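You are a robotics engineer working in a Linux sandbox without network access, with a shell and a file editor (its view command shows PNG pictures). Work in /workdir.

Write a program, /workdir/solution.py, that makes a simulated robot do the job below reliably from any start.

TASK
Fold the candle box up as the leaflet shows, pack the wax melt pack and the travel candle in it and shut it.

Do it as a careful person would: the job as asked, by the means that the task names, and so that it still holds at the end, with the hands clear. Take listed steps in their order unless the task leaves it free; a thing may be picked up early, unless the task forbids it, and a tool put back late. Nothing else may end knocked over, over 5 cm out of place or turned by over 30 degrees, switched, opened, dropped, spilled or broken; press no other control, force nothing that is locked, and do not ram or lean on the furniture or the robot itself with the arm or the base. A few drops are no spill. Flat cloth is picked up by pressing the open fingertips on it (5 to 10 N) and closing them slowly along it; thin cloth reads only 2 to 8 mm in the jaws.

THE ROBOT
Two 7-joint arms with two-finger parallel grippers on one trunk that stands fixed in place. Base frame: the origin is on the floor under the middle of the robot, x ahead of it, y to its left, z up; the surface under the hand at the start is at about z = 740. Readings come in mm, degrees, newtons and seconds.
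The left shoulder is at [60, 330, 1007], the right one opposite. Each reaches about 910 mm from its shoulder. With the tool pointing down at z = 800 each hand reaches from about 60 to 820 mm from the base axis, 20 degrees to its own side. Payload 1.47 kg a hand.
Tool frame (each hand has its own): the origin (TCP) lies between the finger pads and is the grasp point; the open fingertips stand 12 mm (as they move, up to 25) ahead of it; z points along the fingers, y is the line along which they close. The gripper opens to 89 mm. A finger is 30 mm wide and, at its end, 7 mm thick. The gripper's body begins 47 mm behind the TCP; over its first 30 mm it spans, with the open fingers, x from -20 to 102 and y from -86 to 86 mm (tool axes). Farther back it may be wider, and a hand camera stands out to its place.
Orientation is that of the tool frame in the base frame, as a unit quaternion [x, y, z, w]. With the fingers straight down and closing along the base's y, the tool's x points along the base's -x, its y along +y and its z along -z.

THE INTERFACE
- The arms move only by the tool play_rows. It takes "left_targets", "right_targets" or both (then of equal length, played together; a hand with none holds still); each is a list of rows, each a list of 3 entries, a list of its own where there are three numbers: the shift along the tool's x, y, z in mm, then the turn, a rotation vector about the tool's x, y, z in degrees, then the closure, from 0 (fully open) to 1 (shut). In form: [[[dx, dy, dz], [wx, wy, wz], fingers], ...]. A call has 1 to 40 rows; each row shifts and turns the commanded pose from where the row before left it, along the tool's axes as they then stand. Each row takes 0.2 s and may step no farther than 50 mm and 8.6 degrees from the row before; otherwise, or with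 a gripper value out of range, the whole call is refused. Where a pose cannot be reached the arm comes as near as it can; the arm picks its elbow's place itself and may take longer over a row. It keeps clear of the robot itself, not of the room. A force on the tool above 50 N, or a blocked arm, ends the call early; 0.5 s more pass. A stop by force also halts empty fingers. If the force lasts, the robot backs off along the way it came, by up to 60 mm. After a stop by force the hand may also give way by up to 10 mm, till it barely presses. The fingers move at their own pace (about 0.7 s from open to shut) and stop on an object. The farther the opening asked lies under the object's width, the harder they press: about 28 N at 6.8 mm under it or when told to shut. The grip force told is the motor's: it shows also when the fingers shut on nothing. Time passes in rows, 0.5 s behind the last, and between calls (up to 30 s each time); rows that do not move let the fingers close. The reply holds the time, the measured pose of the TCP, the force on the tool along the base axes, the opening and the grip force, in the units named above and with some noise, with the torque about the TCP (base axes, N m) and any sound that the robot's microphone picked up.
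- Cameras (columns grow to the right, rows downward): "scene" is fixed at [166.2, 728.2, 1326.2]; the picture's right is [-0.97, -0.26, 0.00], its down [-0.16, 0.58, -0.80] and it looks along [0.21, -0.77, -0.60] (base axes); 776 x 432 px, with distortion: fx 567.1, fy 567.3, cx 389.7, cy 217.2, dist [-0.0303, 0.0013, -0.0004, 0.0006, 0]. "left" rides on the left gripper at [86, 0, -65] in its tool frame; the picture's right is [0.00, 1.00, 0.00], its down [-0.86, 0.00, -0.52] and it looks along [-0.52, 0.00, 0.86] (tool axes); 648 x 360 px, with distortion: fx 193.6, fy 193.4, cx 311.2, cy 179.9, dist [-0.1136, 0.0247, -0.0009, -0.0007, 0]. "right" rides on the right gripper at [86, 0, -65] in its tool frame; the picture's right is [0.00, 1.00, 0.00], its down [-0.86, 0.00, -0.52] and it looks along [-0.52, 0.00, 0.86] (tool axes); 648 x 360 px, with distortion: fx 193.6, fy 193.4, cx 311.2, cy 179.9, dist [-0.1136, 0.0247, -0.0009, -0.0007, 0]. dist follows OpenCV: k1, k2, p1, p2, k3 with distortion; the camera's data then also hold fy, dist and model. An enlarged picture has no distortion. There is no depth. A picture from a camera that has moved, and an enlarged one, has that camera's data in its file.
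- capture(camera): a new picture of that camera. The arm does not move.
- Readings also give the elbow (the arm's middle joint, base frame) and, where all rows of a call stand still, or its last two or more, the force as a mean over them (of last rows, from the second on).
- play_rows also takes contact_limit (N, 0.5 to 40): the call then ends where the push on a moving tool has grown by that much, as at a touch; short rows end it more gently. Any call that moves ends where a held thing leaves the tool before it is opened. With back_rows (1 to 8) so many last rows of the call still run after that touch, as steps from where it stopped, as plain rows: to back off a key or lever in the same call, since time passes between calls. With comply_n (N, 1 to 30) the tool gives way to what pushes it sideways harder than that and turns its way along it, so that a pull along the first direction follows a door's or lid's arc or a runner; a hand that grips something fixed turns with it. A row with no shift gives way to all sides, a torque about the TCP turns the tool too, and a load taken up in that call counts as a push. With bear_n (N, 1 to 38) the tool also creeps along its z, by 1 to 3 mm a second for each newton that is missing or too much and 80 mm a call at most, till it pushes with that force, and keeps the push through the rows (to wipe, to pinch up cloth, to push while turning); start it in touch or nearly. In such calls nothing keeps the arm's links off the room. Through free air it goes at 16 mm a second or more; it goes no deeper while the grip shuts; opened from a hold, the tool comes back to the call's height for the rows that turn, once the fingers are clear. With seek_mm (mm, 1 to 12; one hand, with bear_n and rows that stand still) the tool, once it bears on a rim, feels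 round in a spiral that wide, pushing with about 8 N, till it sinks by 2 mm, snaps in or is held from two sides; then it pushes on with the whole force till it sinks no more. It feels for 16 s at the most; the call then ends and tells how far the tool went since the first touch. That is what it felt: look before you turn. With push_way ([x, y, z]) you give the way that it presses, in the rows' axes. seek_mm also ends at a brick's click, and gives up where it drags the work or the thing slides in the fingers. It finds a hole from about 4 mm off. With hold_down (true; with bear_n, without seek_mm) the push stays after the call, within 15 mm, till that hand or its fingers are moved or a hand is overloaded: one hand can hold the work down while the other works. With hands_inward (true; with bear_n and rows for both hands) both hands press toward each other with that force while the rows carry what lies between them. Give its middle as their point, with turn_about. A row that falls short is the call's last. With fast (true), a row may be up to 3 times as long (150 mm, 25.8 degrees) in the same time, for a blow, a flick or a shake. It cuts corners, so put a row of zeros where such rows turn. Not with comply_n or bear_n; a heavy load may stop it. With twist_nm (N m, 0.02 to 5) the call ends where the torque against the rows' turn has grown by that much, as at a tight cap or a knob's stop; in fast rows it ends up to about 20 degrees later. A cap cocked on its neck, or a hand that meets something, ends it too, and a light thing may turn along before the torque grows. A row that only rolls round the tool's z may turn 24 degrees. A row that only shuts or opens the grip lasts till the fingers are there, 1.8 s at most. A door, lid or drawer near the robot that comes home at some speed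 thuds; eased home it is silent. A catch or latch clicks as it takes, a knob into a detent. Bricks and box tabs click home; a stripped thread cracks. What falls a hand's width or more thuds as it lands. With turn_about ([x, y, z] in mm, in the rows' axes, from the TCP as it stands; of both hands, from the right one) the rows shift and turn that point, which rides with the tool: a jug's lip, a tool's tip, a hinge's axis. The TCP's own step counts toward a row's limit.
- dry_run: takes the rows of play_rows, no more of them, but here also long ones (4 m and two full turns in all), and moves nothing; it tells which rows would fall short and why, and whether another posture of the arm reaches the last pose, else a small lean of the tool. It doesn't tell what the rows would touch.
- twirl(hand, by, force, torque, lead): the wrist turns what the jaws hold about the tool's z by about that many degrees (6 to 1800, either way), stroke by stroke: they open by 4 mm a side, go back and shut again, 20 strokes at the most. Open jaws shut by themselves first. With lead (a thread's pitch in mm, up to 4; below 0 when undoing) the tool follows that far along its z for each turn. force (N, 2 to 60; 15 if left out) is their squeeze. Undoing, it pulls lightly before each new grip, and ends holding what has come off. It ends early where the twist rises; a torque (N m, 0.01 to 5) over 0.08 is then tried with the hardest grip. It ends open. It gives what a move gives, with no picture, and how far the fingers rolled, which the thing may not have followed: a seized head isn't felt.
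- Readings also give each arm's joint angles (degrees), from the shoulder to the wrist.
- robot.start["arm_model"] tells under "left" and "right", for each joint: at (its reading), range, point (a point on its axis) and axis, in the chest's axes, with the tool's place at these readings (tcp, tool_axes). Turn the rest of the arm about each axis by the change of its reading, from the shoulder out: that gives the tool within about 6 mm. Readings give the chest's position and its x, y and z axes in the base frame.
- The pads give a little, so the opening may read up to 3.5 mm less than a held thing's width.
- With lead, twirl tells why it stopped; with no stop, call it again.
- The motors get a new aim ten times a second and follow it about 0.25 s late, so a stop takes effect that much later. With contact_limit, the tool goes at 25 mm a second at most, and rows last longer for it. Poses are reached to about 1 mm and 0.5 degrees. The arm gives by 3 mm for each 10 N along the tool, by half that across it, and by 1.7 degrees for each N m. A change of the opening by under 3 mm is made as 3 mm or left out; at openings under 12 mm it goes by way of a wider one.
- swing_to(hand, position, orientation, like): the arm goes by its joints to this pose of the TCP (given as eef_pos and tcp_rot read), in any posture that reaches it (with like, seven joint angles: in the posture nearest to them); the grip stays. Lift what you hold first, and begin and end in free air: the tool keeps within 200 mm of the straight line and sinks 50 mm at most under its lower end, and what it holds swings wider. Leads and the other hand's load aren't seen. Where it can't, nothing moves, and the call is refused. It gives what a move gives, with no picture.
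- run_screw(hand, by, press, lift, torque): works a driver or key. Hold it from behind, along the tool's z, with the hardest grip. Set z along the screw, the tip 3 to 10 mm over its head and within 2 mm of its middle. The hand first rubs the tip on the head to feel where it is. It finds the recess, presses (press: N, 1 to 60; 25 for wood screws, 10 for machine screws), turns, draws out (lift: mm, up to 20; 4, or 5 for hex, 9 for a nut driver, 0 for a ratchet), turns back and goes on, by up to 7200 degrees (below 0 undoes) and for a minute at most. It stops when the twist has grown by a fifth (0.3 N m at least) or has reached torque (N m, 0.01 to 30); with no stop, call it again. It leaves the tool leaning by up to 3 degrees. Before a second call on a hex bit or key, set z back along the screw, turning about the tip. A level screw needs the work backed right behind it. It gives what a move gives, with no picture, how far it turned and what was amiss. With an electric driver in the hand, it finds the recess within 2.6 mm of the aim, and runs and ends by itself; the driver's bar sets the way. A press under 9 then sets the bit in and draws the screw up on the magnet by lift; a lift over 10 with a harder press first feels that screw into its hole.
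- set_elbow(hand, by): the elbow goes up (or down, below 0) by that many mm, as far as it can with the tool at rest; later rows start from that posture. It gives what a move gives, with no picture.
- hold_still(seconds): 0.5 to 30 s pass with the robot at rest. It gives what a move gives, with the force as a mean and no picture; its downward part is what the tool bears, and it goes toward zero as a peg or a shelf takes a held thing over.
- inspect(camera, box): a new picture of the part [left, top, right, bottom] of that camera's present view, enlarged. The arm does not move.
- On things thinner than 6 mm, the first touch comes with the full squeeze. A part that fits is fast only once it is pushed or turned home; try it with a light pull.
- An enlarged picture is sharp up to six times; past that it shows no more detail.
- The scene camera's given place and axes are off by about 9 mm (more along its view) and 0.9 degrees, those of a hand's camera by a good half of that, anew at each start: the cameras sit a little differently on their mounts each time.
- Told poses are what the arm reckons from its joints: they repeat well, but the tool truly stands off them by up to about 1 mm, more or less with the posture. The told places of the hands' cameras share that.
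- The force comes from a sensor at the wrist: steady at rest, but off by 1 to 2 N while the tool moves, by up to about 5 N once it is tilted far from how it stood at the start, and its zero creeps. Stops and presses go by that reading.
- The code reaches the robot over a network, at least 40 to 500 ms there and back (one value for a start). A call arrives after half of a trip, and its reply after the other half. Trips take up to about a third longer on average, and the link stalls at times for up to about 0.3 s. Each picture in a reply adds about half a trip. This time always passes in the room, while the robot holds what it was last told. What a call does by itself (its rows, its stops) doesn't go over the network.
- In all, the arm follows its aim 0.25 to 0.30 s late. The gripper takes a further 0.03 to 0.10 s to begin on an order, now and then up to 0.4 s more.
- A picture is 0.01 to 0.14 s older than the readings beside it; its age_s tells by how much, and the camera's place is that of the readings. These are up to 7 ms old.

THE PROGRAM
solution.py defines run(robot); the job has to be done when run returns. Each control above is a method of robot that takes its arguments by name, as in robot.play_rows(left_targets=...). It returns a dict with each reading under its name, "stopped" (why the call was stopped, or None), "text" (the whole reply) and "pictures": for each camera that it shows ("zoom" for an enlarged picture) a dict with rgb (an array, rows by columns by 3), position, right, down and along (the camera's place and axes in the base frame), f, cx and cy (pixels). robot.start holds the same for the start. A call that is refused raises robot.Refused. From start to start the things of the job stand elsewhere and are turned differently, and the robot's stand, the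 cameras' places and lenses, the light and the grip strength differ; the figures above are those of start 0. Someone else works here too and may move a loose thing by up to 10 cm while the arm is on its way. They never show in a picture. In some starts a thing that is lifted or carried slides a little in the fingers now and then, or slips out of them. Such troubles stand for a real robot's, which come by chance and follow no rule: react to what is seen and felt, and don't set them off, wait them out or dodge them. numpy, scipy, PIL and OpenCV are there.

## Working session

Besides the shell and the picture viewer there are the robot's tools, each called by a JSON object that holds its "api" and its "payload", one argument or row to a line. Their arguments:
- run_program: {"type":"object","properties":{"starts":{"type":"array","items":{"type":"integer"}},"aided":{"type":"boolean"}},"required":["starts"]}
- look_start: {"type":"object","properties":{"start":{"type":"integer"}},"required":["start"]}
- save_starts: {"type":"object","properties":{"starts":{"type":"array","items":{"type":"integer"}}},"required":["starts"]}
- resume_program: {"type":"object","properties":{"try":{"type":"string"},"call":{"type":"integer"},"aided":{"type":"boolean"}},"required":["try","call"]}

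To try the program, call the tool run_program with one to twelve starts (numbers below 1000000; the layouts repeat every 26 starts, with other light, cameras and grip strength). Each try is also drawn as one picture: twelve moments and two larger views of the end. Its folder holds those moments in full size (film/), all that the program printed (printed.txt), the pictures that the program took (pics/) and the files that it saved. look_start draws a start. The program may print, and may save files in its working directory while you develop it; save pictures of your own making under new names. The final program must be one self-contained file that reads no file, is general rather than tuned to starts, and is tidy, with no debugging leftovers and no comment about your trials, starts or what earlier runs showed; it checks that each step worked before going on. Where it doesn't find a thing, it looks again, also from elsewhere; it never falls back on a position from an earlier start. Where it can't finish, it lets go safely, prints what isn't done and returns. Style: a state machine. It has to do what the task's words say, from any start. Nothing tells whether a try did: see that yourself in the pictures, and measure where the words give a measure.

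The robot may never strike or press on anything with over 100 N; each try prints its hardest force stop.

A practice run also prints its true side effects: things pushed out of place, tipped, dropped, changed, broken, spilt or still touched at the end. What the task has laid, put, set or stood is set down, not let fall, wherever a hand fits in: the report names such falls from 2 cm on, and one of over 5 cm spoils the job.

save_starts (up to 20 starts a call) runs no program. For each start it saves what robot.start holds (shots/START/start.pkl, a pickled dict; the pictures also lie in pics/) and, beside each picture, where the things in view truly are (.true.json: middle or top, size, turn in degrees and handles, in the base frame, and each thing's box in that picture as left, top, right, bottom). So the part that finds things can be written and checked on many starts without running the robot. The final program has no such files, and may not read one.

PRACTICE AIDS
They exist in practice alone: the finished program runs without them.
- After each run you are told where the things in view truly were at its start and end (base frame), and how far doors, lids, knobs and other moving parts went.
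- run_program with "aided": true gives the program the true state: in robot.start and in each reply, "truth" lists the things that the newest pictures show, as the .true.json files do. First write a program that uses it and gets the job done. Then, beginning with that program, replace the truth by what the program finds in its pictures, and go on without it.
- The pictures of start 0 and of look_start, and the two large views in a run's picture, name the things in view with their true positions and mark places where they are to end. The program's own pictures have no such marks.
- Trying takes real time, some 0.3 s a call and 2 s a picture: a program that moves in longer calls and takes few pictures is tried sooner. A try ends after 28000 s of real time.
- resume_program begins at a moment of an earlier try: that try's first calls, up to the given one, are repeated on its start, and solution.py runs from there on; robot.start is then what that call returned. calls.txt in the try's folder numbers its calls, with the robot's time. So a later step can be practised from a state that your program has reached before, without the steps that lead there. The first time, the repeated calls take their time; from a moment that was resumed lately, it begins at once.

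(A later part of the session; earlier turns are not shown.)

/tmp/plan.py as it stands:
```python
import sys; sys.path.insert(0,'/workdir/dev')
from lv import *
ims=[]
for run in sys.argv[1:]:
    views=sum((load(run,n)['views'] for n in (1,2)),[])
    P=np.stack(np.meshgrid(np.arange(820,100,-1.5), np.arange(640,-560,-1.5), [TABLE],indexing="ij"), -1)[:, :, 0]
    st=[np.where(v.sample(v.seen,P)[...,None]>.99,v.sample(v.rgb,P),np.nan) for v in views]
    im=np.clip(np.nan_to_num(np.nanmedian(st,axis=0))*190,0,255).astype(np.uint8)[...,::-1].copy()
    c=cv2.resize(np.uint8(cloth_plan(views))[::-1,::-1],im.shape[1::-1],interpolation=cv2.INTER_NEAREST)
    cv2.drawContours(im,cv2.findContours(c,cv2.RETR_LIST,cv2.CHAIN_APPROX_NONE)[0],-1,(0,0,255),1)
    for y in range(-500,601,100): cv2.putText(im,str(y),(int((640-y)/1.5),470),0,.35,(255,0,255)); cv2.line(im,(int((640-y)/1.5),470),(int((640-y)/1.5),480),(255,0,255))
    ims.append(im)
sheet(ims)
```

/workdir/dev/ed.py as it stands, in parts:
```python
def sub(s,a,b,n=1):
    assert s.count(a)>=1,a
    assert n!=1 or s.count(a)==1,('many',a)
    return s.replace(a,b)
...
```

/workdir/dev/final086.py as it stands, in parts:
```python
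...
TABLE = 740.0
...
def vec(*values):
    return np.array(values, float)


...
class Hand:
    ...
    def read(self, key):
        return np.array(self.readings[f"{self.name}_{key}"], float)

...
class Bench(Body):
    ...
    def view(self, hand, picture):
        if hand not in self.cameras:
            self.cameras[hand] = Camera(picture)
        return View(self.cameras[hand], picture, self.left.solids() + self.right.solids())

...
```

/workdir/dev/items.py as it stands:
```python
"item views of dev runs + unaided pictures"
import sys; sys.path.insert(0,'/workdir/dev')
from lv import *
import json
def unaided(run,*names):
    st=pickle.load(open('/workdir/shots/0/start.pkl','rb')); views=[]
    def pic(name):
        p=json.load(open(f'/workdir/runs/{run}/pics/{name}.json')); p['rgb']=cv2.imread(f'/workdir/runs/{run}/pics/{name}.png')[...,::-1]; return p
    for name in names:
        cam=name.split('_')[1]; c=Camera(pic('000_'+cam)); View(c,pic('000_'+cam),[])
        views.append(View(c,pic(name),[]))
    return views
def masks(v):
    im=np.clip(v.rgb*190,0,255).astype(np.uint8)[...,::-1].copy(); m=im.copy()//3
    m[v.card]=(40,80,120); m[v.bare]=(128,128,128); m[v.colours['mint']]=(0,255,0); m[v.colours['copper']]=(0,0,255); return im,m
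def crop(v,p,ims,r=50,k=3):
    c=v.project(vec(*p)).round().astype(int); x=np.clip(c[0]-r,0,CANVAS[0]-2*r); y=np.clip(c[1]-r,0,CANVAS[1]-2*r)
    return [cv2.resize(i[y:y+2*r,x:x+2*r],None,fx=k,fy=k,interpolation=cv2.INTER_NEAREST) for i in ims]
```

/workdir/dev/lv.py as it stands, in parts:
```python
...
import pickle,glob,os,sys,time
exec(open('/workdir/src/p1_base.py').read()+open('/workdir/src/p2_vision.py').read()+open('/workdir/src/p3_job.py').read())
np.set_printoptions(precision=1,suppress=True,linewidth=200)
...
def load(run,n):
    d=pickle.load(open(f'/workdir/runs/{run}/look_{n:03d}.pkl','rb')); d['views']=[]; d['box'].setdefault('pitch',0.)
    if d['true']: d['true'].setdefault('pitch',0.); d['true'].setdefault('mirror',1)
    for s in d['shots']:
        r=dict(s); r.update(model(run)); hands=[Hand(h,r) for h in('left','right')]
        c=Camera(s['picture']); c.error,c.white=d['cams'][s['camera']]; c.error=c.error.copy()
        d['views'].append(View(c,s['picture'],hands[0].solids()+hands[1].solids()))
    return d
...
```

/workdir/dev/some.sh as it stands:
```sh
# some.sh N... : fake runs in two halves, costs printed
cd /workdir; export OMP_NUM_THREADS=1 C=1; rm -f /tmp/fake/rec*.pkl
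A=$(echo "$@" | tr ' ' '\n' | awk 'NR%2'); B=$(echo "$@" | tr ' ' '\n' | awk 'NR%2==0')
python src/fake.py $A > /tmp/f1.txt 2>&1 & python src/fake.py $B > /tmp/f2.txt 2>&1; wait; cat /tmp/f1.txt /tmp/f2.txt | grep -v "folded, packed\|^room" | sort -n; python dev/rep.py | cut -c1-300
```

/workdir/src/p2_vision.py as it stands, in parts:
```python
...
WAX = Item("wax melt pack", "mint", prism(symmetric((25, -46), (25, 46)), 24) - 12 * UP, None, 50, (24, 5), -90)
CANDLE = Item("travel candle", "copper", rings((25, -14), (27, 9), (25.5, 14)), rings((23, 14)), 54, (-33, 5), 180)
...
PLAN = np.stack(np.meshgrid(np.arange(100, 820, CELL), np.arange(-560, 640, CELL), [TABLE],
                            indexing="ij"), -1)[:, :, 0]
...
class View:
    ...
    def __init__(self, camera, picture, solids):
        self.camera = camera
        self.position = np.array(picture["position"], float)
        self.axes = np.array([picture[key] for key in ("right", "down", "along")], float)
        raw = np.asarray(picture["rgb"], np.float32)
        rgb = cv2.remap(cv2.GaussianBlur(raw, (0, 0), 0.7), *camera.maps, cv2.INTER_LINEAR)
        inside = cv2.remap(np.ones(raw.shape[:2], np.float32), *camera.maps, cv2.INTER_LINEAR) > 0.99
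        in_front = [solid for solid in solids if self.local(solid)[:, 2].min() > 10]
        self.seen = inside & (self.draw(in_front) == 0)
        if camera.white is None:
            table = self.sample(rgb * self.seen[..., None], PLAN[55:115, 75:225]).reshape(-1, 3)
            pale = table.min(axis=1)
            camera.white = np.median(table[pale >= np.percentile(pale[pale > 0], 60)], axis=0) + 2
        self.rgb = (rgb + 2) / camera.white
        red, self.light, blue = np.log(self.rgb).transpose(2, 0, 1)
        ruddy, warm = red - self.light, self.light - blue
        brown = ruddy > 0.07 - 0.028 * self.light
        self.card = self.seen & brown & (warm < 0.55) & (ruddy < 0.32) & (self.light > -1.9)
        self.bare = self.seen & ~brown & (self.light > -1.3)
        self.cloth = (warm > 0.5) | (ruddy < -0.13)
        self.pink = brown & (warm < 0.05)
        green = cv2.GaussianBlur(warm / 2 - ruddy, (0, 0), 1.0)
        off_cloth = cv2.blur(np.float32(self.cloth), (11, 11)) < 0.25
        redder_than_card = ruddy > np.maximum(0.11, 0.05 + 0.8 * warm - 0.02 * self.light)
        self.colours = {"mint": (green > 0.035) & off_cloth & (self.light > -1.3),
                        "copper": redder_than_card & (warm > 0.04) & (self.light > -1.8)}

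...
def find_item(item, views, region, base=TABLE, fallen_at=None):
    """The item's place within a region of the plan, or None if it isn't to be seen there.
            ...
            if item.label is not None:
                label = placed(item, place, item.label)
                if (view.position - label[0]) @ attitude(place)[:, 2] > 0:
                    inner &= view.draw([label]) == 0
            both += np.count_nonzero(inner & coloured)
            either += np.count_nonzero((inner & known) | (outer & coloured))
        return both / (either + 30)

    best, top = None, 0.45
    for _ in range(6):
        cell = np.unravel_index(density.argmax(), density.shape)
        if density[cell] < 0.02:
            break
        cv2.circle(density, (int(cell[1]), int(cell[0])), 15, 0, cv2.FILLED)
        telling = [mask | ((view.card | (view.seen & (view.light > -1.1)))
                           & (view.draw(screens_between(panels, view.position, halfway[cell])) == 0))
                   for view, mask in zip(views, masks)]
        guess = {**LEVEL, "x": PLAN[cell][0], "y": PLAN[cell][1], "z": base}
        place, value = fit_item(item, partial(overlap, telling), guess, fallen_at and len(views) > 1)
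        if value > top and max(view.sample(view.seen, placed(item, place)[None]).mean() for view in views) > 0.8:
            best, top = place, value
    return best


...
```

```bash
cd /workdir; for n in 54 82 56 80; do echo "== $n"; grep -v "^ *$" runs/070_start$n/log.txt | sed -n '/START/,$p' | cut -c1-190 | tail -9; done; python dev/plan.py 070_start54:2:left 070_start56:2:left 070_start77:2:left 2>&1 | tail -1
```

```text
== 54
 c 148 [-40 225 107] [-38 207 26] K [-40 205 143] F [-46 180 30]
#31 t60 K F[3.8 -1.5 -12 ]@[-41 176 29] w6.7 LID=-27 RW=2 BW=77 RBE=58 FL=14 LBE=62 FW=-18 -shirt[387 316 801] tee[115 127 46 0] box[-35 45 52 13 55] stopped in row 1 (right hand): the force
#32 t61 L1042 K F[-1.2 0.5 -3.1]@[-31 171 7] LID=0 BW=45 RBE=44 LBE=49 FW=-14 -shirt[381 312 767] tee[121 28 50 0] box[-32 32 46 13 45] 
#33 t63 L1043 K F[-2 0.8 -3.5]@[-32 172 7] box[-32 32 46 13 45] 
#34 t64 L1044 K F[-2.1 0.7 -3.5]@[-32 172 7] box[-32 32 46 13 45] 
#35 t66 L1042 F F[-2 0.7 -3.5]@[-32 172 7] box[-32 32 46 13 45] 
#36 t68 L1043 F BW=42 LID=-17 tee[127 32 44 0] box[-33 16 30 13 28] 
#37 t70 L1044 F box[-33 16 30 13 28] 
end real1350 19:42:43 edge 252.0 (np.float64(-316.0), np.float64(240.0)) {'LID': -17, 'FL': 14, 'RW': 2, 'BW': 42, 'RBE': 44, 'LBE': 49, 'FW': -14}
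== 82
 c 121 [73 228 19] [65 214 14] K [56 220 120] F [51 192 23]
#27 t48 K F[0.5 -2 -6.9]@[34 173 8] w3.2 LID=-2 FL=4 LBE=33 BW=25 RBE=22 -shirt[442 414 767] candle[670 179 754] tee[3 26 15 0] box[-58 6 24 14 22] stopped in row 1 (right hand): the force o
#28 t49 L1042 K F[0.3 -1.9 -7.1]@[34 174 9] box[-58 6 24 14 22] 
#29 t51 L1043 K F[0.1 -1.6 -7 ]@[34 174 9] box[-58 6 24 14 22] 
#30 t52 L1044 K F[0.2 -2 -7 ]@[34 174 9] box[-58 6 24 14 22] 
#31 t53 L1042 F F[0.2 -2 -7 ]@[35 174 9] box[-58 6 24 14 22] 
#32 t55 L1043 F F[-0.1 -1.6 -1.8]@[35 146 42] LID=-10 tee[3 26 23 0] box[-58 -4 16 15 14] 
#33 t56 L1044 F F[-0.3 -1.7 -1.8]@[35 147 157] box[-58 -4 16 15 14] 
end real1188 19:40:03 edge 300.0 (np.float64(-212.0), np.float64(336.0)) {'LID': -10, 'FL': 4, 'LBE': 33, 'BW': 25, 'RBE': 22}
== 56
 c 137 [79 231 1] [61 208 49] K [61 211 133] F [52 190 35]
#30 t56 K w3.9 LID=3 FL=-1 BW=-2 -shirt[440 414 786] tee[5 36 97 0] box[-3 -9 2 -5 0] 
 c 142 [78 234 2] [39 199 85] K [57 217 147] F [56 183 7]
#31 t57 K w3.9 box[-3 -9 1 -5 0] 
 c 156 [78 234 2] [43 196 92] K [58 216 155] F [55 183 8]
MOST 22.9
#34 t61 KF w3.9 -shirt[447 417 762] tee[5 34 62 0] box[-3 -9 4 -5 1] 
 c down [80 235 1] [20 213 11] K [60 237 18] F [49 124 60]
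end real1325 19:42:19 edge 300.0 (np.float64(-216.0), np.float64(336.0)) {'LID': 3, 'FL': -1, 'BW': -2}
== 80
 c 143 [-47 224 115] [-39 207 31] K [-43 201 137] F [-50 175 30]
#31 t56 K F[-2.8 -0.1 -26.9]@[-39 162 31] K[1.2 1.5 21.6]@[-32 189 142] w8.1 -shirt[384 303 806] tee[114 121 33 6] box[4 -13 0 2 0] 
 c 148 [-45 223 119] [-39 206 32] K [-43 200 142] F [-50 174 31]
#32 t58 K F[-3.2 0.1 -28.7]@[-40 162 32] K[1.6 1.6 23.1]@[-31 189 147] w8.1 box[4 -13 0 2 0] 
 c 153 [-45 223 123] [-39 207 34] K [-43 200 147] F [-50 174 32]
MOST 21.9
#35 t61 KF K[-1.5 0.4 -8.2]@[-36 212 20] w8.1 FL=4 BW=-2 LID=4 -shirt[382 316 762] tee[104 29 11 7] box[3 -11 12 3 3] 
 c down [-56 246 14] [-39 211 0] K [-50 221 20] F [-43 104 61]
end real1262 19:41:47 edge 248.0 (np.float64(-328.0), np.float64(240.0)) {'FL': 4, 'LID': 4, 'BW': -2}
```

View /tmp/sheet.png

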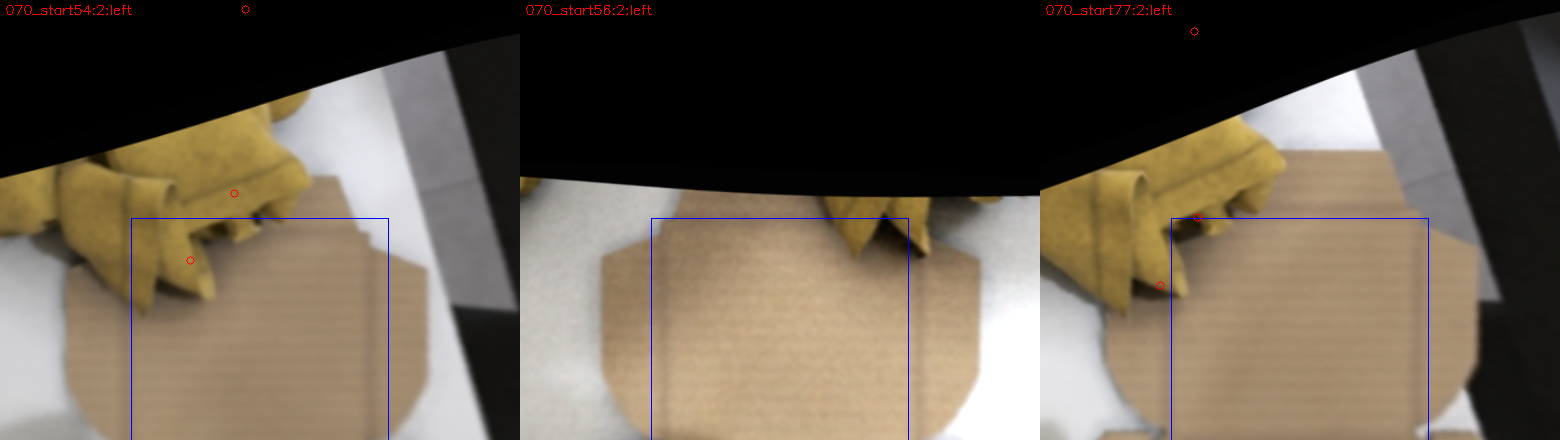

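```bash
cd /workdir
python - <<'E'
import cv2,numpy as np,glob,pickle
im=cv2.imread('/workdir/runs/086_start241/pics/315_left.png'); 
m=im.min(axis=2)>225; ys,xs=np.nonzero(m); print(m.sum(),np.percentile(im[m],[5,25,50,75,95],axis=0))
seen=pickle.load(open('/tmp/seen.pkl','rb')); f=[]
for n,r in seen.items():
    for c in('left','right'):
        im=cv2.imread(f'/workdir/runs/{r}/pics/000_{c}.png'); f.append((im[...,1]>240).mean())
print(np.percentile(f,[50,90,99,100]))
f=[]
for p in glob.glob('/workdir/runs/086_*/pics/*_left.png')[::3]:
    im=cv2.imread(p); f.append((im[...,1]>240).mean())
print(np.percentile(f,[50,90,99,100]))
E
cat dev/exp_at.py; cat src/dev_tail.py | head -120; cat src/build.sh
```

```text
2024 [[236. 238. 227.]
 [244. 245. 234.]
 [254. 254. 247.]
 [255. 255. 254.]
 [255. 255. 255.]]
[0.         0.01823945 0.07055131 0.10217764]
[8.57338820e-06 1.05731310e-02 7.04371142e-02 9.59962277e-02]

def begin(robot, **box):
    """A job in the middle of an unaided try, its box from the truth."""
    d = pickle.load(open(sorted(__import__('glob').glob('/workdir/runs/075_start196/state_*.pkl'))[5], 'rb')); robot.start.update(d['model'])
    s = Dev(robot); s.box.update(mirror=1, x=0., y=0., yaw=180.); s.script = []; s.state = 'x'
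    s.edge, s.cloths, s.region, s.right.chain.side_room = d['edge'], d['cloths'], d['region'], 420
    s.shots = []; s.fresh = {}
    for c in ('left', 'right', 'scene'):
        r = robot.capture(camera=c); s.fresh.update({t['name']: t for t in r['truth']})
    s.truth.update(s.fresh); s.box = s.true_box(); s.log({k: round(float(v), 1) for k, v in s.box.items()})
    return s
def fine(s, tag=''):
    s.fresh = {}
    for c in ('left', 'right'):
        r = s.robot.capture(camera=c); s.fresh.update({t['name']: t for t in r['truth']})
    s.truth.update(s.fresh); b = s.true_box(); keep = s.box; s.box = b
    s.log('  *', tag, {k: round(float(b[k]), 1) for k in ('front', 'top', 'inner', 'near', 'far', 'near front ear', 'far front ear')}, 'F', s.tip(s.front).round(1), 'K', s.tip(s.rear).round(1), 'tilt', s.truth['candle box']['tilt']); s.box = keep


# ============================================================================ DEV HARNESS
import pickle, time, os, traceback
np.set_printoptions(precision=1, suppress=True, linewidth=250)
SHORT = {'left side':'LS','right side':'RS','left front ear':'LFE','right front ear':'RFE','left back ear':'LBE','right back ear':'RBE','front wall':'FW','wall top':'WT','inner wall':'IW','back wall':'BW','lid':'LID','left lid wing':'LW','right lid wing':'RW','lid flap':'FL'}
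def hinge_of(name, m):
    near, far = ('right', 'left') if m > 0 else ('left', 'right')
    n = name.replace(near, 'near').replace(far, 'far').replace(' side', '').replace('lid wing', 'wing').replace('lid flap', 'flap')
    return {'front wall': 'front', 'wall top': 'top', 'inner wall': 'inner', 'back wall': 'back'}.get(n, n)
_fit_box = fit_box; FITS = []
def fit_box(*a, **k):
    FITS.append(_fit_box(*a, **k)); return FITS[-1]
class Dev(Job):
    last = property(lambda s: max(FITS, key=lambda f: np.divide(*f.agreement.sum(axis=0) + (0, 30))))
    TRUTH = False; STOP = None
    def __init__(s, robot):
        s.lines = []; s.n = 0; s.truth = {}; s.shown = {}; s.state = '-'; s.t0 = time.time(); s.shots = []; s.nlook = 0
        for t in robot.start.get('truth') or []: s.truth[t['name']] = t
        Job.__init__(s, robot)
    def log(s, *a):
        s.lines.append(re.sub(r'\. ', ' ', re.sub(r'\[ +', '[', re.sub(r' +', ' ', ' '.join(str(x) for x in a)))).replace('.]', ']'))
        open('log.txt', 'w').write('\n'.join(s.lines) + '\n')
    def call(s, control, **k):
        s.n += 1
        q0 = s.readings.get(str(k.get('hand')) + '_joint angles')
        try: r = Job.call(s, control, **k)
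        except Failed as e: s.log('#%d' % s.n, control, 'REFUSED', e); s.n -= 1; raise
        s.cur = {t['name']: t for t in r.get('truth') or []}; s.truth.update(s.cur)
        if control == 'capture':
            s.shots.append({a: b for a, b in s.readings.items() if a not in ('pictures', 'arm_model')} | {'picture': r['pictures'][k['camera']], 'camera': k['camera']})
            return r
        out = []
        for name, v in s.cur.items():
            if 'now' in v and name[11:] in SHORT:
                key = SHORT[name[11:]]
                if abs(v['now'] - s.shown.get(key, 0)) >= 1.5: out.append('%s=%.0f' % (key, v['now'])); s.shown[key] = v['now']
        fs = bs = ''
        for name in ('yellow t-shirt', 'towel', 'box leaflet', 'wax melt pack', 'travel candle'):
            if name in s.cur:
                c = vec(*s.cur[name]['centre'])
                if np.abs(c - s.shown.setdefault('_' + name, c)).max() > 3: out.append('%s%s' % (name[-6:], c.round().astype(int))); s.shown['_' + name] = c
        tee = s.cur.get('yellow t-shirt')
        if tee and 'own_corners' in tee:
            c = np.array(tee['own_corners'], float); c0 = s.shown.setdefault('_c0', c); d = np.linalg.norm(c - c0, axis=1)
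            if np.abs(d - s.shown.setdefault('_cd', d)).max() > 5: out.append('tee%s' % d.round().astype(int)); s.shown['_cd'] = d
        if 'mirror' in s.box:
            b = s.cur.get('candle box')
            if b:
                v = np.r_[s.to_box(vec(*b['centre'])) - (0, 0, 1.3), (b['yaw'] - s.box['yaw'] + 180) % 360 - 180, b['tilt']]
                if np.abs(v).max() > 1.6: bs = 'box%s' % v.round().astype(int)
            for h in (s.front, s.rear):
                if np.linalg.norm(h.force) > 1.5: fs += ' %s%s@%s' % ('F' if h is s.front else 'K', s.push(h), s.tip(h).round().astype(int))
                if 1 < h.width < 12 or (h.width > 12 and h.read('gripper_force') > 3): fs += ' w%.1f' % h.width
        for h in s.hands:
            mg = np.minimum(h.joints - h.chain.low, h.chain.high - h.joints)
            if (mg.min() < 8 or abs(h.joints[5]) < 15) and (h.name + '_targets' in k): fs += ' %sq%s' % (h.name[0], h.joints.round().astype(int))
        extra = [l[:330 if 'short' in l else 130] for l in r['text'].split('\n') if any(w in l for w in ('leant', 'sound', 'heard', 'click', 'short', 'stopped', 'itself'))]
        if any('short' in e for e in extra): extra.append('qL%s qR%s' % (s.left.joints, s.right.joints))
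        h = s.right
        if control != 'hold_still' and ('right_targets' in k or k.get('hand') == 'right'):
            _, _, P, A = h.chain.forward(h.joints); m = -P[3, 1] + 85 * abs(A[3, 1]) + 55 - h.chain.side_room
            if m > 15 or any('leant' in e for e in extra): extra.append('WALL+%.0f %s' % (m, h.joints.round()))
        if control == 'swing_to' and (r['stopped'] or np.abs(vec(*k['like']) - r[k['hand'] + '_joint angles']).max() > 12): extra.append('%s -> %s at %s' % (q0, vec(*k['like']), r[k['hand'] + '_joint angles']))
        who = ''.join('F' if h is s.front else 'K' for h in s.hands if h.name + '_targets' in k or k.get('hand') == h.name)
        what = {'play_rows': 'bear' if 'bear_n' in k else '', 'hold_still': 'wait', 'swing_to': 'swing'}[control]
        line = [f for f in traceback.extract_stack() if f.name in STATES or f.name in ('fold_side', 'fold_ears', 'pack', 'stow', 'lift_far_edge', 'let_go', 'press_tabs_home')]
        s.log('#%d t%.0f' % (s.n, r['t']), 'L%d' % line[-1].lineno if line else '', who + what, fs, ' '.join(out), bs, '; '.join(extra))
        return r
    def true_box(s):
        t = s.truth; c = t.get('candle box')
        if not c: return None
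        b = dict(s.box); m = b.get('mirror', 1)
        for name, v in t.items():
            if 'now' in v and name[11:] in SHORT: b[hinge_of(name[11:], m)] = v['now']
        yaw, o = c['yaw'], vec(*c['centre'][:2]); P, Q = [(0, 0)], [o]
        L = {'left side': (-69, 0), 'right side': (69, 0), 'front wall': (0, -64), 'back wall': (0, 64)}
        if abs(b['back']) < 4 and abs(b['lid']) < 4: L.update({'lid': (0, 103), 'lid flap': (0, 221)})
        for k, p in L.items():
            if 'candle box ' + k in s.fresh: P.append(p); Q.append(s.fresh['candle box ' + k]['pivot'][:2])
        b['rise'] = 0.
        if s.state == 'crease_near_side' and c['tilt'] > 0:
            b['rise'] = float(np.degrees(np.arcsin((c['centre'][2] - 741.3) / 69))); b['near'] = 0.
        P, Q = np.array(P, float), np.array(Q, float); P[:, 0] = m * 69 + (P[:, 0] - m * 69) * cosd(b['rise'])
        if len(P) >= 4:
            H = (P - P.mean(0)).T @ (Q - Q.mean(0)); yaw = np.degrees(np.arctan2(H[0, 1] - H[1, 0], H[0, 0] + H[1, 1]))
        o = Q.mean(0) - turn(UP, yaw)[:2, :2] @ P.mean(0)
        b.update(x=o[0], y=o[1], yaw=yaw); return b
    def look(s, *hands):
        s.shots = []; before = dict(s.box); views = Job.look(s, *hands); s.fresh = {}
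        for shot in s.shots: s.fresh.update({t['name']: t for t in shot.get('truth') or []})
        s.nlook += 1
        pickle.dump(dict(shots=s.shots, state=s.state, box=before, loose=getattr(s, 'loose', None), forms=list(getattr(s, 'forms', ())), true=s.true_box(), truth=s.truth, call=s.n,
                         cams={h.name: (c.error.copy(), c.white) for h, c in s.cameras.items()}), open('look_%03d.pkl' % s.nlook, 'wb'))
        return views
    def compare(s, tag, keys=()):
        t = s.true_box()
        if t is None: return s.log(tag, vec(s.box['x'], s.box['y'], s.box['yaw']), {k: round(s.box[k]) for k in keys})
        d = box_axes(s.box).T @ (s.box['x'] - t['x'], s.box['y'] - t['y'], 0)
        s.log(tag, vec(d[0], d[1], (s.box['yaw'] - t['yaw'] + 180) % 360 - 180), ' '.join('%s %.0f/%.0f' % (k, s.box[k], t[k]) for k in keys))
    def locate(s, *forms, **loose):
        s.loose = loose; s.forms = forms; FITS.clear()
        if not s.TRUTH:
            try: views = Job.locate(s, *forms, **loose)
            except Failed: s.log('  loc%d %.2f' % (s.nlook, np.divide(*s.last.agreement.sum(0)))); raise
            finally: s.loose = None
            s.compare('  loc%d %.2f' % (s.nlook, np.divide(*s.last.agreement.sum(0))), [*loose, *(k for k in ('near wing', 'flap', 'inner') if forms and k in forms[0])]); return views
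        prior = dict(s.box); s.step_back, keep = (lambda: (_ for _ in ()).throw(Failed('unsure'))), s.step_back
        got = []; s.look = lambda *h: got.append(Dev.look(s, *h)) or got[-1]
        try: Job.locate(s, *forms, **loose); s.compare('  shadow%d' % s.nlook, loose)
        except Failed: s.log('  shadow%d unsure' % s.nlook)
        del s.look, s.step_back; s.loose = None
        t = s.true_box(); s.box = prior; s.box.update({k: t[k] for k in ('x', 'y', 'yaw', *loose, *(forms[0] if forms else ()))})
        return got[-1]
    def calibrate(s, views):
        ok = Job.calibrate(s, views); s.compare('calib %s' % ok); s.log(*(c.error for c in s.cameras.values()))
        tp = pickle.load(open('/workdir/dev/trueposes.pkl', 'rb')); s.layout = min(range(26), key=lambda n: np.linalg.norm(np.subtract(tp[n][0][:2], (s.box['x'], s.box['y']))) + abs((tp[n][1] - s.box['yaw'] + 180) % 360 - 180)); s.log('layout', s.layout); return ok
    def seek(s, item, *hands):
        Job.seek(s, item, *hands); p = s.places[item.name]; t = s.truth.get(item.name)
        if t: s.log('  seek%d' % s.nlook, item.name[:3], s.to_box(vec(*t['centre'])), 'tilt %s/%.0f' % (t.get('tilt'), s.tilt_of(item)), 'err', placed(item, p, np.zeros(3)) - t['centre'], vec((p['yaw'] - t['yaw'] + 90) % 180 - 90, p['roll'], p['pitch']))
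#!/bin/sh
# build.sh final | build.sh "truth=True, stop='x'"
cd /workdir/src
cat p1_base.py p2_vision.py p3_job.py > ../solution.py
if [ "$1" != final ]; then cat dev_tail.py >> ../solution.py; echo "CONFIG = dict($1)" >> ../solution.py; fi
python -m py_compile ../solution.py
```

```bash
cd /workdir; python - <<'E'
exec(open('/workdir/dev/ed.py').read())
p='/workdir/src/p2_vision.py'; s=open(p).read()
s=sub(s,'''        self.pink = brown & (warm < 0.05)
''','''        self.pink = brown & (warm < 0.05)
        self.well_lit = self.seen & (self.light > -1.1) & (rgb[..., 1] < 240)
''')
s=sub(s,'''        telling = [mask | ((view.card | (view.seen & (view.light > -1.1)))
''','''        telling = [mask | ((view.card | view.well_lit)
''')
s=sub(s,"best, top = None, 0.45","best, top = None, 0.4")
open(p,'w').write(s)
E
cat > /tmp/s7.py <<'E'
import sys; sys.path.insert(0,'/workdir/dev')
from items import *
import lv
old={}; exec(open('/workdir/dev/final086.py').read(),old)
_fit=fit_item; last=[]
def fit_item(item,score,guess,t):
    r=_fit(item,score,guess,t); last.append(r[1]); return r
lv.fit_item=fit_item
for d in sorted(glob.glob('/workdir/runs/077_*')+glob.glob('/workdir/runs/083_*')+glob.glob('/workdir/runs/086_*')):
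    run=os.path.basename(d); fs=sorted(glob.glob(d+'/pics/*.json')); out=[]
    nums=[int(os.path.basename(f)[:3]) for f in fs]
    for f,n in zip(fs,nums):
        if n<200 or n-1 in nums or n+1 in nums: continue
        z=json.load(open(f))['position'][2]
        if not(940<z<952 or 865<z<875 or 912<z<921): continue
        v,=unaided(run,os.path.basename(f)[:-5]); reg=np.hypot(PLAN[...,0]-v.position[0],PLAN[...,1]-v.position[1])<170
        for it in(WAX,CANDLE):
            last.clear(); p=find_item(it,[v],reg,TABLE+2.6*(z>935)); q=old['find_item'](old['WAX' if it is WAX else 'CANDLE'],[v],reg,TABLE+2.6*(z>935))
            if bool(p)!=bool(q) or p and max(abs(p[k]-q[k]) for k in('x','y','yaw'))>1: out.append('%d%s %s %.2f %s %s'%(n,'B' if z>935 else '',it.name[:3],max(last+[0]),p and vec(p['x'],p['y'],p['yaw']),q and vec(q['x'],q['y'],q['yaw'])))
    if out: print(run,' | '.join(out),flush=True)
E
OMP_NUM_THREADS=1 python /tmp/s7.py
```

```text
077_start213 281 tra 0.42 [ 551.1 -343.     0. ] None
077_start218 299 wax 0.44 [537.2 216.8  91.2] None | 299 tra 0.67 [579.1 216.    0. ] [578. 216.   0.]
077_start224 299B wax 0.89 [503.8  43.5  -0.8] [504.5  45.   -1.5]
083_start247 358 tra 0.40 [327.5 103.4   0. ] None
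086_start239 345 tra 0.41 [ 550.4 -340.     0. ] None
086_start241 315B wax 0.45 [299.5  84.8  60. ] None | 315B tra 0.67 [371.1 104.4   0. ] None | 341 tra 0.43 [369.4 107.    0. ] None
086_start242 301B wax 0.54 [392.2 -63.   73.2] [385.5 -69.   91.2]
086_start244 285B tra 0.93 None [581.2 210.2   0. ] | 310B tra 0.72 [427.5 103.6   0. ] None
086_start246 303B wax 0.72 [362.  106.2  -3.5] [361.2 105.5  -1.2]
```

```bash
cd /workdir; python - <<'E'
exec(open('/workdir/dev/ed.py').read())
p='/workdir/src/p2_vision.py'; s=open(p).read()
s=sub(s,'''        self.well_lit = self.seen & (self.light > -1.1) & (rgb[..., 1] < 240)
''','')
s=sub(s,'''        telling = [mask | ((view.card | view.well_lit)
''','''        telling = [mask | ((view.card | (view.seen & (view.light > -1.1)))
''')
s=sub(s,"best, top = None, 0.4\n","best, top = None, 0.45\n")
open(p,'w').write(s)
E
OMP_NUM_THREADS=1 python /tmp/s7.py; diff <(cat src/p1_base.py src/p2_vision.py src/p3_job.py) dev/final086.py | grep -c '^[<>]'; sed -n 120,167p src/dev_tail.py; ls runs | grep -E "^07[89]|^08[01]"; cat runs/077_start221/printed.txt; sed -n 150,175p runs/077_start221/calls.txt | tr '\n' ';'
```

```text
086_start241 315B tra 0.67 [371.1 104.4   0. ] None
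086_start244 285B tra 0.93 None [581.2 210.2   0. ] | 310B tra 0.72 [427.5 103.6   0. ] None
24
        if t: s.log('  seek%d' % s.nlook, item.name[:3], s.to_box(vec(*t['centre'])), 'tilt %s/%.0f' % (t.get('tilt'), s.tilt_of(item)), 'err', placed(item, p, np.zeros(3)) - t['centre'], vec((p['yaw'] - t['yaw'] + 90) % 180 - 90, p['roll'], p['pitch']))
    def play(s, paths, **o):
        drops = CONFIG.get('drops'); item = (s.unpacked() or [None])[0]; hand = list(paths)[0]
        if drops and item and s.state.startswith('pack') and len(s.handled) and s.handled[-1] == item.name and s.handled.count(item.name) == 1 and not o and len(paths) == 1:
            ways = paths[hand]; a, b = s.to_box((hand.aim if len(ways) == 1 else ways[-2]).position), s.to_box(ways[-1].position)
            if a[0] < -95 and b[0] > -40 and abs(hand.width - item.width) < 3:
                x = drops[item is CANDLE]; x = x if np.isscalar(x) else np.random.default_rng(int(abs(s.box['x'] * 1000))).uniform(*x)
                share = min((x - a[0]) / (b[0] - a[0]), .99); mid = divide(hand.aim if len(ways) == 1 else ways[-2], ways[-1], 100)[int(share * 100)]
                s.log('DROP', item.name, round(x)); paths = {hand: [*ways[:-1], mid, ways[-1]._replace(closure=closure(item.width + 8))]}
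        return Job.play(s, paths, **o)
    def save(s):
        pickle.dump(dict(box=s.box, items=s.places, packed=s.packed, edge=s.edge, snag=s.snag, cloths=s.cloths, region=s.region, room=s.right.chain.side_room, model={k: s.robot.start.get(k) for k in ('arm_model',)},
                         cams={h.name: (c.error, c.white) for h, c in s.cameras.items()}, joints={h.name: h.joints for h in s.hands}, aims={h.name: tuple(h.aim) for h in s.hands}, state=s.state, n=s.n, truth=s.truth, shown=s.shown), open('state_%03d.pkl' % s.n, 'wb'))
    def restore(s, d):
        s.box, s.edge, s.cloths, s.region, s.right.chain.side_room, s.n = d['box'], d['edge'], d.get('cloths') or (d['middle'] - 262, d['middle'] + 262), d['region'], d['room'], d['n']
        s.box.setdefault('pitch', 0.); s.snag = d.get('snag')
        s.places, s.packed = d['items'], d.get('packed', {'pack_candle': [WAX.name], 'tuck_wings': [WAX.name, CANDLE.name]}.get(d['state'], []))
        s.places = {k: {**LEVEL, **v} for k, v in s.places.items()}; s.packed = s.packed if isinstance(s.packed, dict) else {k: -X for k in s.packed}
        s.front, s.rear = s.hands[::s.box['mirror']]; s.truth = d['truth'] | s.truth; s.shown = d['shown']; s.saved = d['cams']
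        if not CONFIG.get('foreign'):
            for h in s.hands: h.aim = Way(*d['aims'][h.name])
    def view(s, hand, picture):
        if hand not in s.cameras and hasattr(s, 'saved'):
            c = s.cameras[hand] = Camera(picture); c.error, c.white = s.saved[hand.name]
        return Job.view(s, hand, picture)
STATES = [k for k, f in vars(Job).items() if callable(f) and f.__code__.co_argcount == 1 and k not in ('run', 'packing_step', 'free_place', 'in_the_way', 'press_tabs_home', 'unpacked', 'flap_hangs_out')]
def wrap(name):
    def f(s):
        if s.STOP == name: s.log('STOP'); s.state = name; s.save(); return 'done'
        s.state = name; s.log('==', name, '#%d t%.0f real%.0f' % (s.n, s.readings['t'], time.time() - s.t0), '' if s.snag is None else s.snag); s.save()
        fault = CONFIG.get('inject', {}).get(getattr(s, 'layout', None))
        if fault == 'flap_out' and name == 'tuck_flap' and not hasattr(s, 'faulted'):
            s.faulted = True; at = lambda z: s.way((0, -33, z), tool(180), 0); s.script = []
            s.move(s.front, at(130), at(95)); s.move(s.front, at(52), step=4); s.wait(5); s.rise(130, s.front); return 'check_lid'
        try: return getattr(Job, name)(s)
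        except Failed as e: s.log('FAILED', e); raise
    return f
for _k in STATES: setattr(Dev, _k, wrap(_k))
def run(robot):
    Dev.TRUTH, Dev.STOP, Dev.TRIES = CONFIG.get('truth', False), CONFIG.get('stop'), CONFIG.get('tries', 3)
    state = 'survey'
    if 'resume' in CONFIG:
        d = pickle.load(open(CONFIG['resume'], 'rb')); robot.start.update(d['model']); state = CONFIG.get('state', d['state'])
    s = Dev(robot); s.log('wall clock', time.strftime('%H:%M:%S', time.gmtime()))
    if 'resume' in CONFIG: s.restore(d)
    try: s.run(state)
    except Exception: s.log(traceback.format_exc()); raise
    finally: s.log('end real%.0f' % (time.time() - s.t0), time.strftime('%H:%M:%S', time.gmtime()), 'edge', s.edge, s.cloths, {k: round(v) for k, v in s.shown.items() if k[0] != '_'})
078_start221
079_start221
080_start221
081_start221
fold_front_wall: the box was not to be made out.
fold_front_wall: the box was not to be made out.
fold_front_wall: the box was not to be made out.
Not done: fold front wall and the steps after it.
150 317.6 s play_rows;151 318.5 s play_rows;152 322.8 s play_rows;153 328.4 s play_rows;154 332.3 s play_rows;155 335.4 s play_rows;156 337.2 s play_rows;157 340.0 s play_rows;158 341.7 s play_rows;159 344.4 s play_rows;160 346.8 s play_rows;161 348.7 s play_rows;162 350.4 s play_rows;163 353.0 s play_rows;164 354.8 s play_rows;165 357.7 s swing_to;166 359.1 s play_rows;167 359.2 s capture;168 359.5 s capture;169 361.4 s play_rows;170 363.2 s play_rows;171 366.0 s play_rows;172 368.7 s play_rows;173 371.5 s play_rows;174 373.2 s play_rows;175 375.1 s play_rows;
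```

```bash
cd /workdir; STOP=fold_near_side sh dev/some.sh 6 24 2>&1 | tail -5; awk 'length>120{print FILENAME": "FNR}' src/p[123]*.py; sh src/build.sh final; cp solution.py dev/final087.py
```

```text
6 cnR9 cnL9*
24 cnR22 cnL22*
COSTS 18785#6(survey R) 83#6(survey R)
2 t 52.499999999999986 swings 2.0
```

{"api": "run_program", "payload": {
  "starts": [248,250,251,252,253,254,255,256,257,258,260,261]
}}

```text
start 248: the program ran to its end; ended at 680 s after 335 calls; force stops 0; side effects: none; picture: runs/087_start248/film.png
truly, at the start (base frame, mm): candle box middle [449.0, 88.0, 741.0], turned -168.0 degrees; wax melt pack middle [625.0, -106.0, 752.0], turned -19.0 degrees; candle box inside top [450.0, 86.0, 743.0], turned -168.0 degrees; travel candle middle [626.0, 176.0, 754.0], turned -103.0 degrees; candle box right lid wing middle [408.0, -90.0, 741.0], turned to 0.0 degrees (shut 90.0, open 0.0); candle box lid flap middle [500.0, -143.0, 741.0], turned to 0.0 degrees (shut 90.0, open 0.0); candle box lid middle [484.0, -70.0, 741.0], turned to -0.0 degrees (shut 90.0, open 0.0); towel middle [469.0, -261.0, 759.0], its own corners [[375.0, -264.0, 741.0], [459.0, -305.0, 741.0], [593.0, -282.0, 741.0], [540.0, -256.0, 772.0]], 20% lying open; candle box right back ear middle [381.0, -12.0, 741.0], turned to 0.0 degrees (shut 90.0, open 0.0); candle box back wall middle [467.0, 6.0, 741.0], turned to -0.0 degrees (shut 90.0, open 0.0); candle box left lid wing middle [562.0, -56.0, 741.0], turned to 0.0 degrees (shut 90.0, open 0.0); candle box wall top middle [426.0, 192.0, 741.0], turned to 0.0 degrees (shut 90.0, open 0.0); candle box inner wall middle [422.0, 214.0, 741.0], turned to 0.0 degrees (shut 90.0, open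 0.0); candle box front wall middle [431.0, 170.0, 741.0], turned to -0.0 degrees (shut 90.0, open 0.0); candle box left back ear middle [553.0, 26.0, 741.0], turned to 0.0 degrees (shut 90.0, open 0.0); candle box right front ear middle [345.0, 152.0, 741.0], turned to -0.0 degrees (shut 90.0, open 0.0)
truly, at the end (base frame, mm): candle box middle [491.0, 117.0, 741.0], turned -180.0 degrees; candle box inside top [491.0, 116.0, 743.0], turned -180.0 degrees; candle box wall top middle [490.0, 179.0, 781.0], turned to 86.6 degrees (shut 90.0, open 0.0); candle box lid flap middle [490.0, 170.0, 764.0], turned to 85.2 degrees (shut 90.0, open 0.0); candle box inner wall middle [490.0, 175.0, 762.0], turned to 92.3 degrees (shut 90.0, open 0.0); candle box front wall middle [490.0, 182.0, 761.0], turned to 89.2 degrees (shut 90.0, open 0.0); candle box lid middle [491.0, 110.0, 780.0], turned to 94.0 degrees (shut 90.0, open 0.0); candle box right lid wing middle [425.0, 112.0, 765.0], turned to 86.9 degrees (shut 90.0, open 0.0); candle box right side middle [421.0, 117.0, 761.0], turned to 89.1 degrees (shut 90.0, open 0.0); candle box left lid wing middle [556.0, 113.0, 765.0], turned to 86.9 degrees (shut 90.0, open 0.0); candle box left side middle [560.0, 118.0, 761.0], turned to 89.1 degrees (shut 90.0, open 0.0); candle box back wall middle [491.0, 52.0, 761.0], turned to 86.8 degrees (shut 90.0, open 0.0); candle box left back ear middle [538.0, 57.0, 761.0], turned to 89.2 degrees (shut 90.0, open 0.0); box leaflet middle [800.0, 34.0, 873.0], turned -89.0 degrees; yellow t-shirt middle [440.0, 436.0, 768.0], its own corners (two of the hem, then the upper outer ends) [[377.0, 454.0, 742.0], [406.0, 367.0, 742.0], [436.0, 340.0, 741.0], [396.0, 518.0, 741.0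]], the middle of its top edge [540.0, 415.0, 742.0], 20% lying open; towel middle [469.0, -261.0, 759.0], its own corners [[375.0, -264.0, 741.0], [459.0, -305.0, 741.0], [593.0, -282.0, 741.0], [540.0, -256.0, 772.0]], 20% lying open
truly, parts that move: candle box right lid wing turns from 90 (shut) to 0 (open) degrees: 0 at the start, -0.3 to 96.4 on the way, 86.9 at the end; candle box lid flap turns from 90 (shut) to 0 (open) degrees: 0 at the start, -0.1 to 108.2 on the way, 85.2 at the end; candle box lid turns from 90 (shut) to 0 (open) degrees: -0 at the start, -0 to 94 on the way, 94 at the end; candle box right back ear turns from 90 (shut) to 0 (open) degrees: 0 at the start, 0 to 142.4 on the way, 89.2 at the end; candle box back wall turns from 90 (shut) to 0 (open) degrees: -0 at the start, -0.5 to 90.6 on the way, 86.8 at the end; candle box left lid wing turns from 90 (shut) to 0 (open) degrees: 0 at the start, -0.7 to 95.6 on the way, 86.9 at the end; candle box wall top turns from 90 (shut) to 0 (open) degrees: 0 at the start, -0.1 to 88.3 on the way, 86.6 at the end; candle box inner wall turns from 90 (shut) to 0 (open) degrees: 0 at the start, 0 to 120.9 on the way, 92.3 at the end
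The box is folded, packed and shut.

start 250: the program ran to its end; ended at 641 s after 339 calls; force stops 0; side effects: none; picture: runs/087_start250/film.png
truly, at the start (base frame, mm): candle box middle [500.0, 71.0, 741.0], turned 168.0 degrees; wax melt pack middle [688.0, -126.0, 752.0], turned 0.0 degrees; candle box inside top [500.0, 70.0, 743.0], turned 168.0 degrees; travel candle middle [683.0, 164.0, 754.0], turned -92.0 degrees; candle box right front ear middle [431.0, 173.0, 741.0], turned to -0.0 degrees (shut 90.0, open 0.0); candle box lid flap middle [450.0, -159.0, 741.0], turned to 0.0 degrees (shut 90.0, open 0.0); candle box lid middle [466.0, -87.0, 741.0], turned to -0.0 degrees (shut 90.0, open 0.0); candle box inner wall middle [527.0, 198.0, 741.0], turned to 0.0 degrees (shut 90.0, open 0.0); candle box wall top middle [523.0, 176.0, 741.0], turned to 0.0 degrees (shut 90.0, open 0.0); candle box right lid wing middle [388.0, -73.0, 741.0], turned to 0.0 degrees (shut 90.0, open 0.0); candle box front wall middle [518.0, 153.0, 741.0], turned to -0.0 degrees (shut 90.0, open 0.0); candle box right side middle [413.0, 90.0, 741.0], turned to 0.0 degrees (shut 90.0, open 0.0); yellow t-shirt middle [490.0, 386.0, 768.0], its own corners (two of the hem, then the upper outer ends) [[427.0, 404.0, 742.0], [456.0, 317.0, 742.0], [486.0, 290.0, 741.0], [446.0, 468.0, 741.0]], the middle of its top edge [590.0, 365.0, 742.0], 20% lying open; candle box left lid wing middle [542.0, -106.0, 741.0], turned to 0.0 degrees (shut 90.0, open 0.0); towel middle [519.0, -311.0, 759.0], its own corners [[426.0, -314.0, 741.0], [509.0, -355.0, 741.0], [643.0, -332.0, 741.0], [590.0, -306.0, 772.0]], 20% lying open; candle box back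 wall middle [482.0, -10.0, 741.0], turned to -0.0 degrees (shut 90.0, open 0.0)
truly, at the end (base frame, mm): candle box middle [481.0, 44.0, 741.0], turned -179.0 degrees; candle box inside top [481.0, 42.0, 743.0], turned -179.0 degrees; candle box wall top middle [480.0, 105.0, 781.0], turned to 85.8 degrees (shut 90.0, open 0.0); candle box lid flap middle [480.0, 97.0, 764.0], turned to 85.5 degrees (shut 90.0, open 0.0); candle box inner wall middle [480.0, 101.0, 762.0], turned to 93.2 degrees (shut 90.0, open 0.0); candle box front wall middle [480.0, 108.0, 761.0], turned to 89.2 degrees (shut 90.0, open 0.0); candle box lid middle [481.0, 37.0, 780.0], turned to 93.8 degrees (shut 90.0, open 0.0); candle box right lid wing middle [416.0, 38.0, 766.0], turned to 86.9 degrees (shut 90.0, open 0.0); candle box right side middle [412.0, 43.0, 761.0], turned to 89.1 degrees (shut 90.0, open 0.0); candle box left lid wing middle [546.0, 40.0, 766.0], turned to 86.9 degrees (shut 90.0, open 0.0); candle box left side middle [550.0, 45.0, 761.0], turned to 89.1 degrees (shut 90.0, open 0.0); candle box back wall middle [482.0, -21.0, 761.0], turned to 86.7 degrees (shut 90.0, open 0.0); candle box left back ear middle [529.0, -16.0, 761.0], turned to 89.2 degrees (shut 90.0, open 0.0); towel middle [519.0, -311.0, 759.0], its own corners [[426.0, -314.0, 741.0], [509.0, -355.0, 741.0], [643.0, -332.0, 741.0], [590.0, -306.0, 772.0]], 20% lying open; yellow t-shirt middle [490.0, 386.0, 768.0], its own corners (two of the hem, then the upper outer ends) [[427.0, 404.0, 742.0], [456.0, 317.0, 742.0], [486.0, 290.0, 741.0], [446.0, 468.0, 741.0]], the middle of its top edge [590.0, 365.0, 742.0], 20% lying open; box leaflet middle [844.0, 25.0, 873.0], turned -88.0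 degrees
truly, parts that move: candle box right front ear turns from 90 (shut) to 0 (open) degrees: -0 at the start, -0.1 to 142.7 on the way, 89.5 at the end; candle box lid flap turns from 90 (shut) to 0 (open) degrees: 0 at the start, -0.1 to 108 on the way, 85.5 at the end; candle box lid turns from 90 (shut) to 0 (open) degrees: -0 at the start, -3.1 to 93.8 on the way, 93.8 at the end; candle box inner wall turns from 90 (shut) to 0 (open) degrees: 0 at the start, 0 to 120.8 on the way, 93.2 at the end; candle box wall top turns from 90 (shut) to 0 (open) degrees: 0 at the start, -0.1 to 87 on the way, 85.8 at the end; candle box right lid wing turns from 90 (shut) to 0 (open) degrees: 0 at the start, -0.1 to 98.8 on the way, 86.9 at the end; candle box front wall turns from 90 (shut) to 0 (open) degrees: -0 at the start, -0.1 to 91.5 on the way, 89.2 at the end; candle box right side turns from 90 (shut) to 0 (open) degrees: 0 at the start, 0 to 124.8 on the way, 89.1 at the end
The box is folded, packed and shut.

start 251: the program ran to its end; ended at 690 s after 365 calls; force stops 0; side effects: none; picture: runs/087_start251/film.png
truly, at the start (base frame, mm): candle box middle [496.0, 76.0, 741.0], turned 166.0 degrees; wax melt pack middle [678.0, -72.0, 752.0], turned 152.0 degrees; candle box inside top [496.0, 74.0, 743.0], turned 166.0 degrees; travel candle middle [679.0, 178.0, 754.0], turned -119.0 degrees; candle box lid flap middle [438.0, -153.0, 741.0], turned to 0.0 degrees (shut 90.0, open 0.0); candle box lid middle [456.0, -81.0, 741.0], turned to -0.0 degrees (shut 90.0, open 0.0); candle box right lid wing middle [379.0, -65.0, 741.0], turned to 0.0 degrees (shut 90.0, open 0.0); candle box left lid wing middle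 [532.0, -103.0, 741.0], turned to 0.0 degrees (shut 90.0, open 0.0); towel middle [519.0, -261.0, 759.0], its own corners [[426.0, -264.0, 741.0], [509.0, -305.0, 741.0], [643.0, -282.0, 741.0], [590.0, -256.0, 772.0]], 20% lying open; candle box back wall middle [476.0, -5.0, 741.0], turned to -0.0 degrees (shut 90.0, open 0.0); candle box right back ear middle [390.0, 17.0, 741.0], turned to 0.0 degrees (shut 90.0, open 0.0); candle box left back ear middle [562.0, -26.0, 741.0], turned to 0.0 degrees (shut 90.0, open 0.0); candle box right front ear middle [431.0, 180.0, 741.0], turned to -0.0 degrees (shut 90.0, open 0.0); candle box right side middle [410.0, 98.0, 741.0], turned to 0.0 degrees (shut 90.0, open 0.0); candle box wall top middle [522.0, 179.0, 741.0], turned to 0.0 degrees (shut 90.0, open 0.0); candle box inner wall middle [528.0, 201.0, 741.0], turned to 0.0 degrees (shut 90.0, open 0.0)
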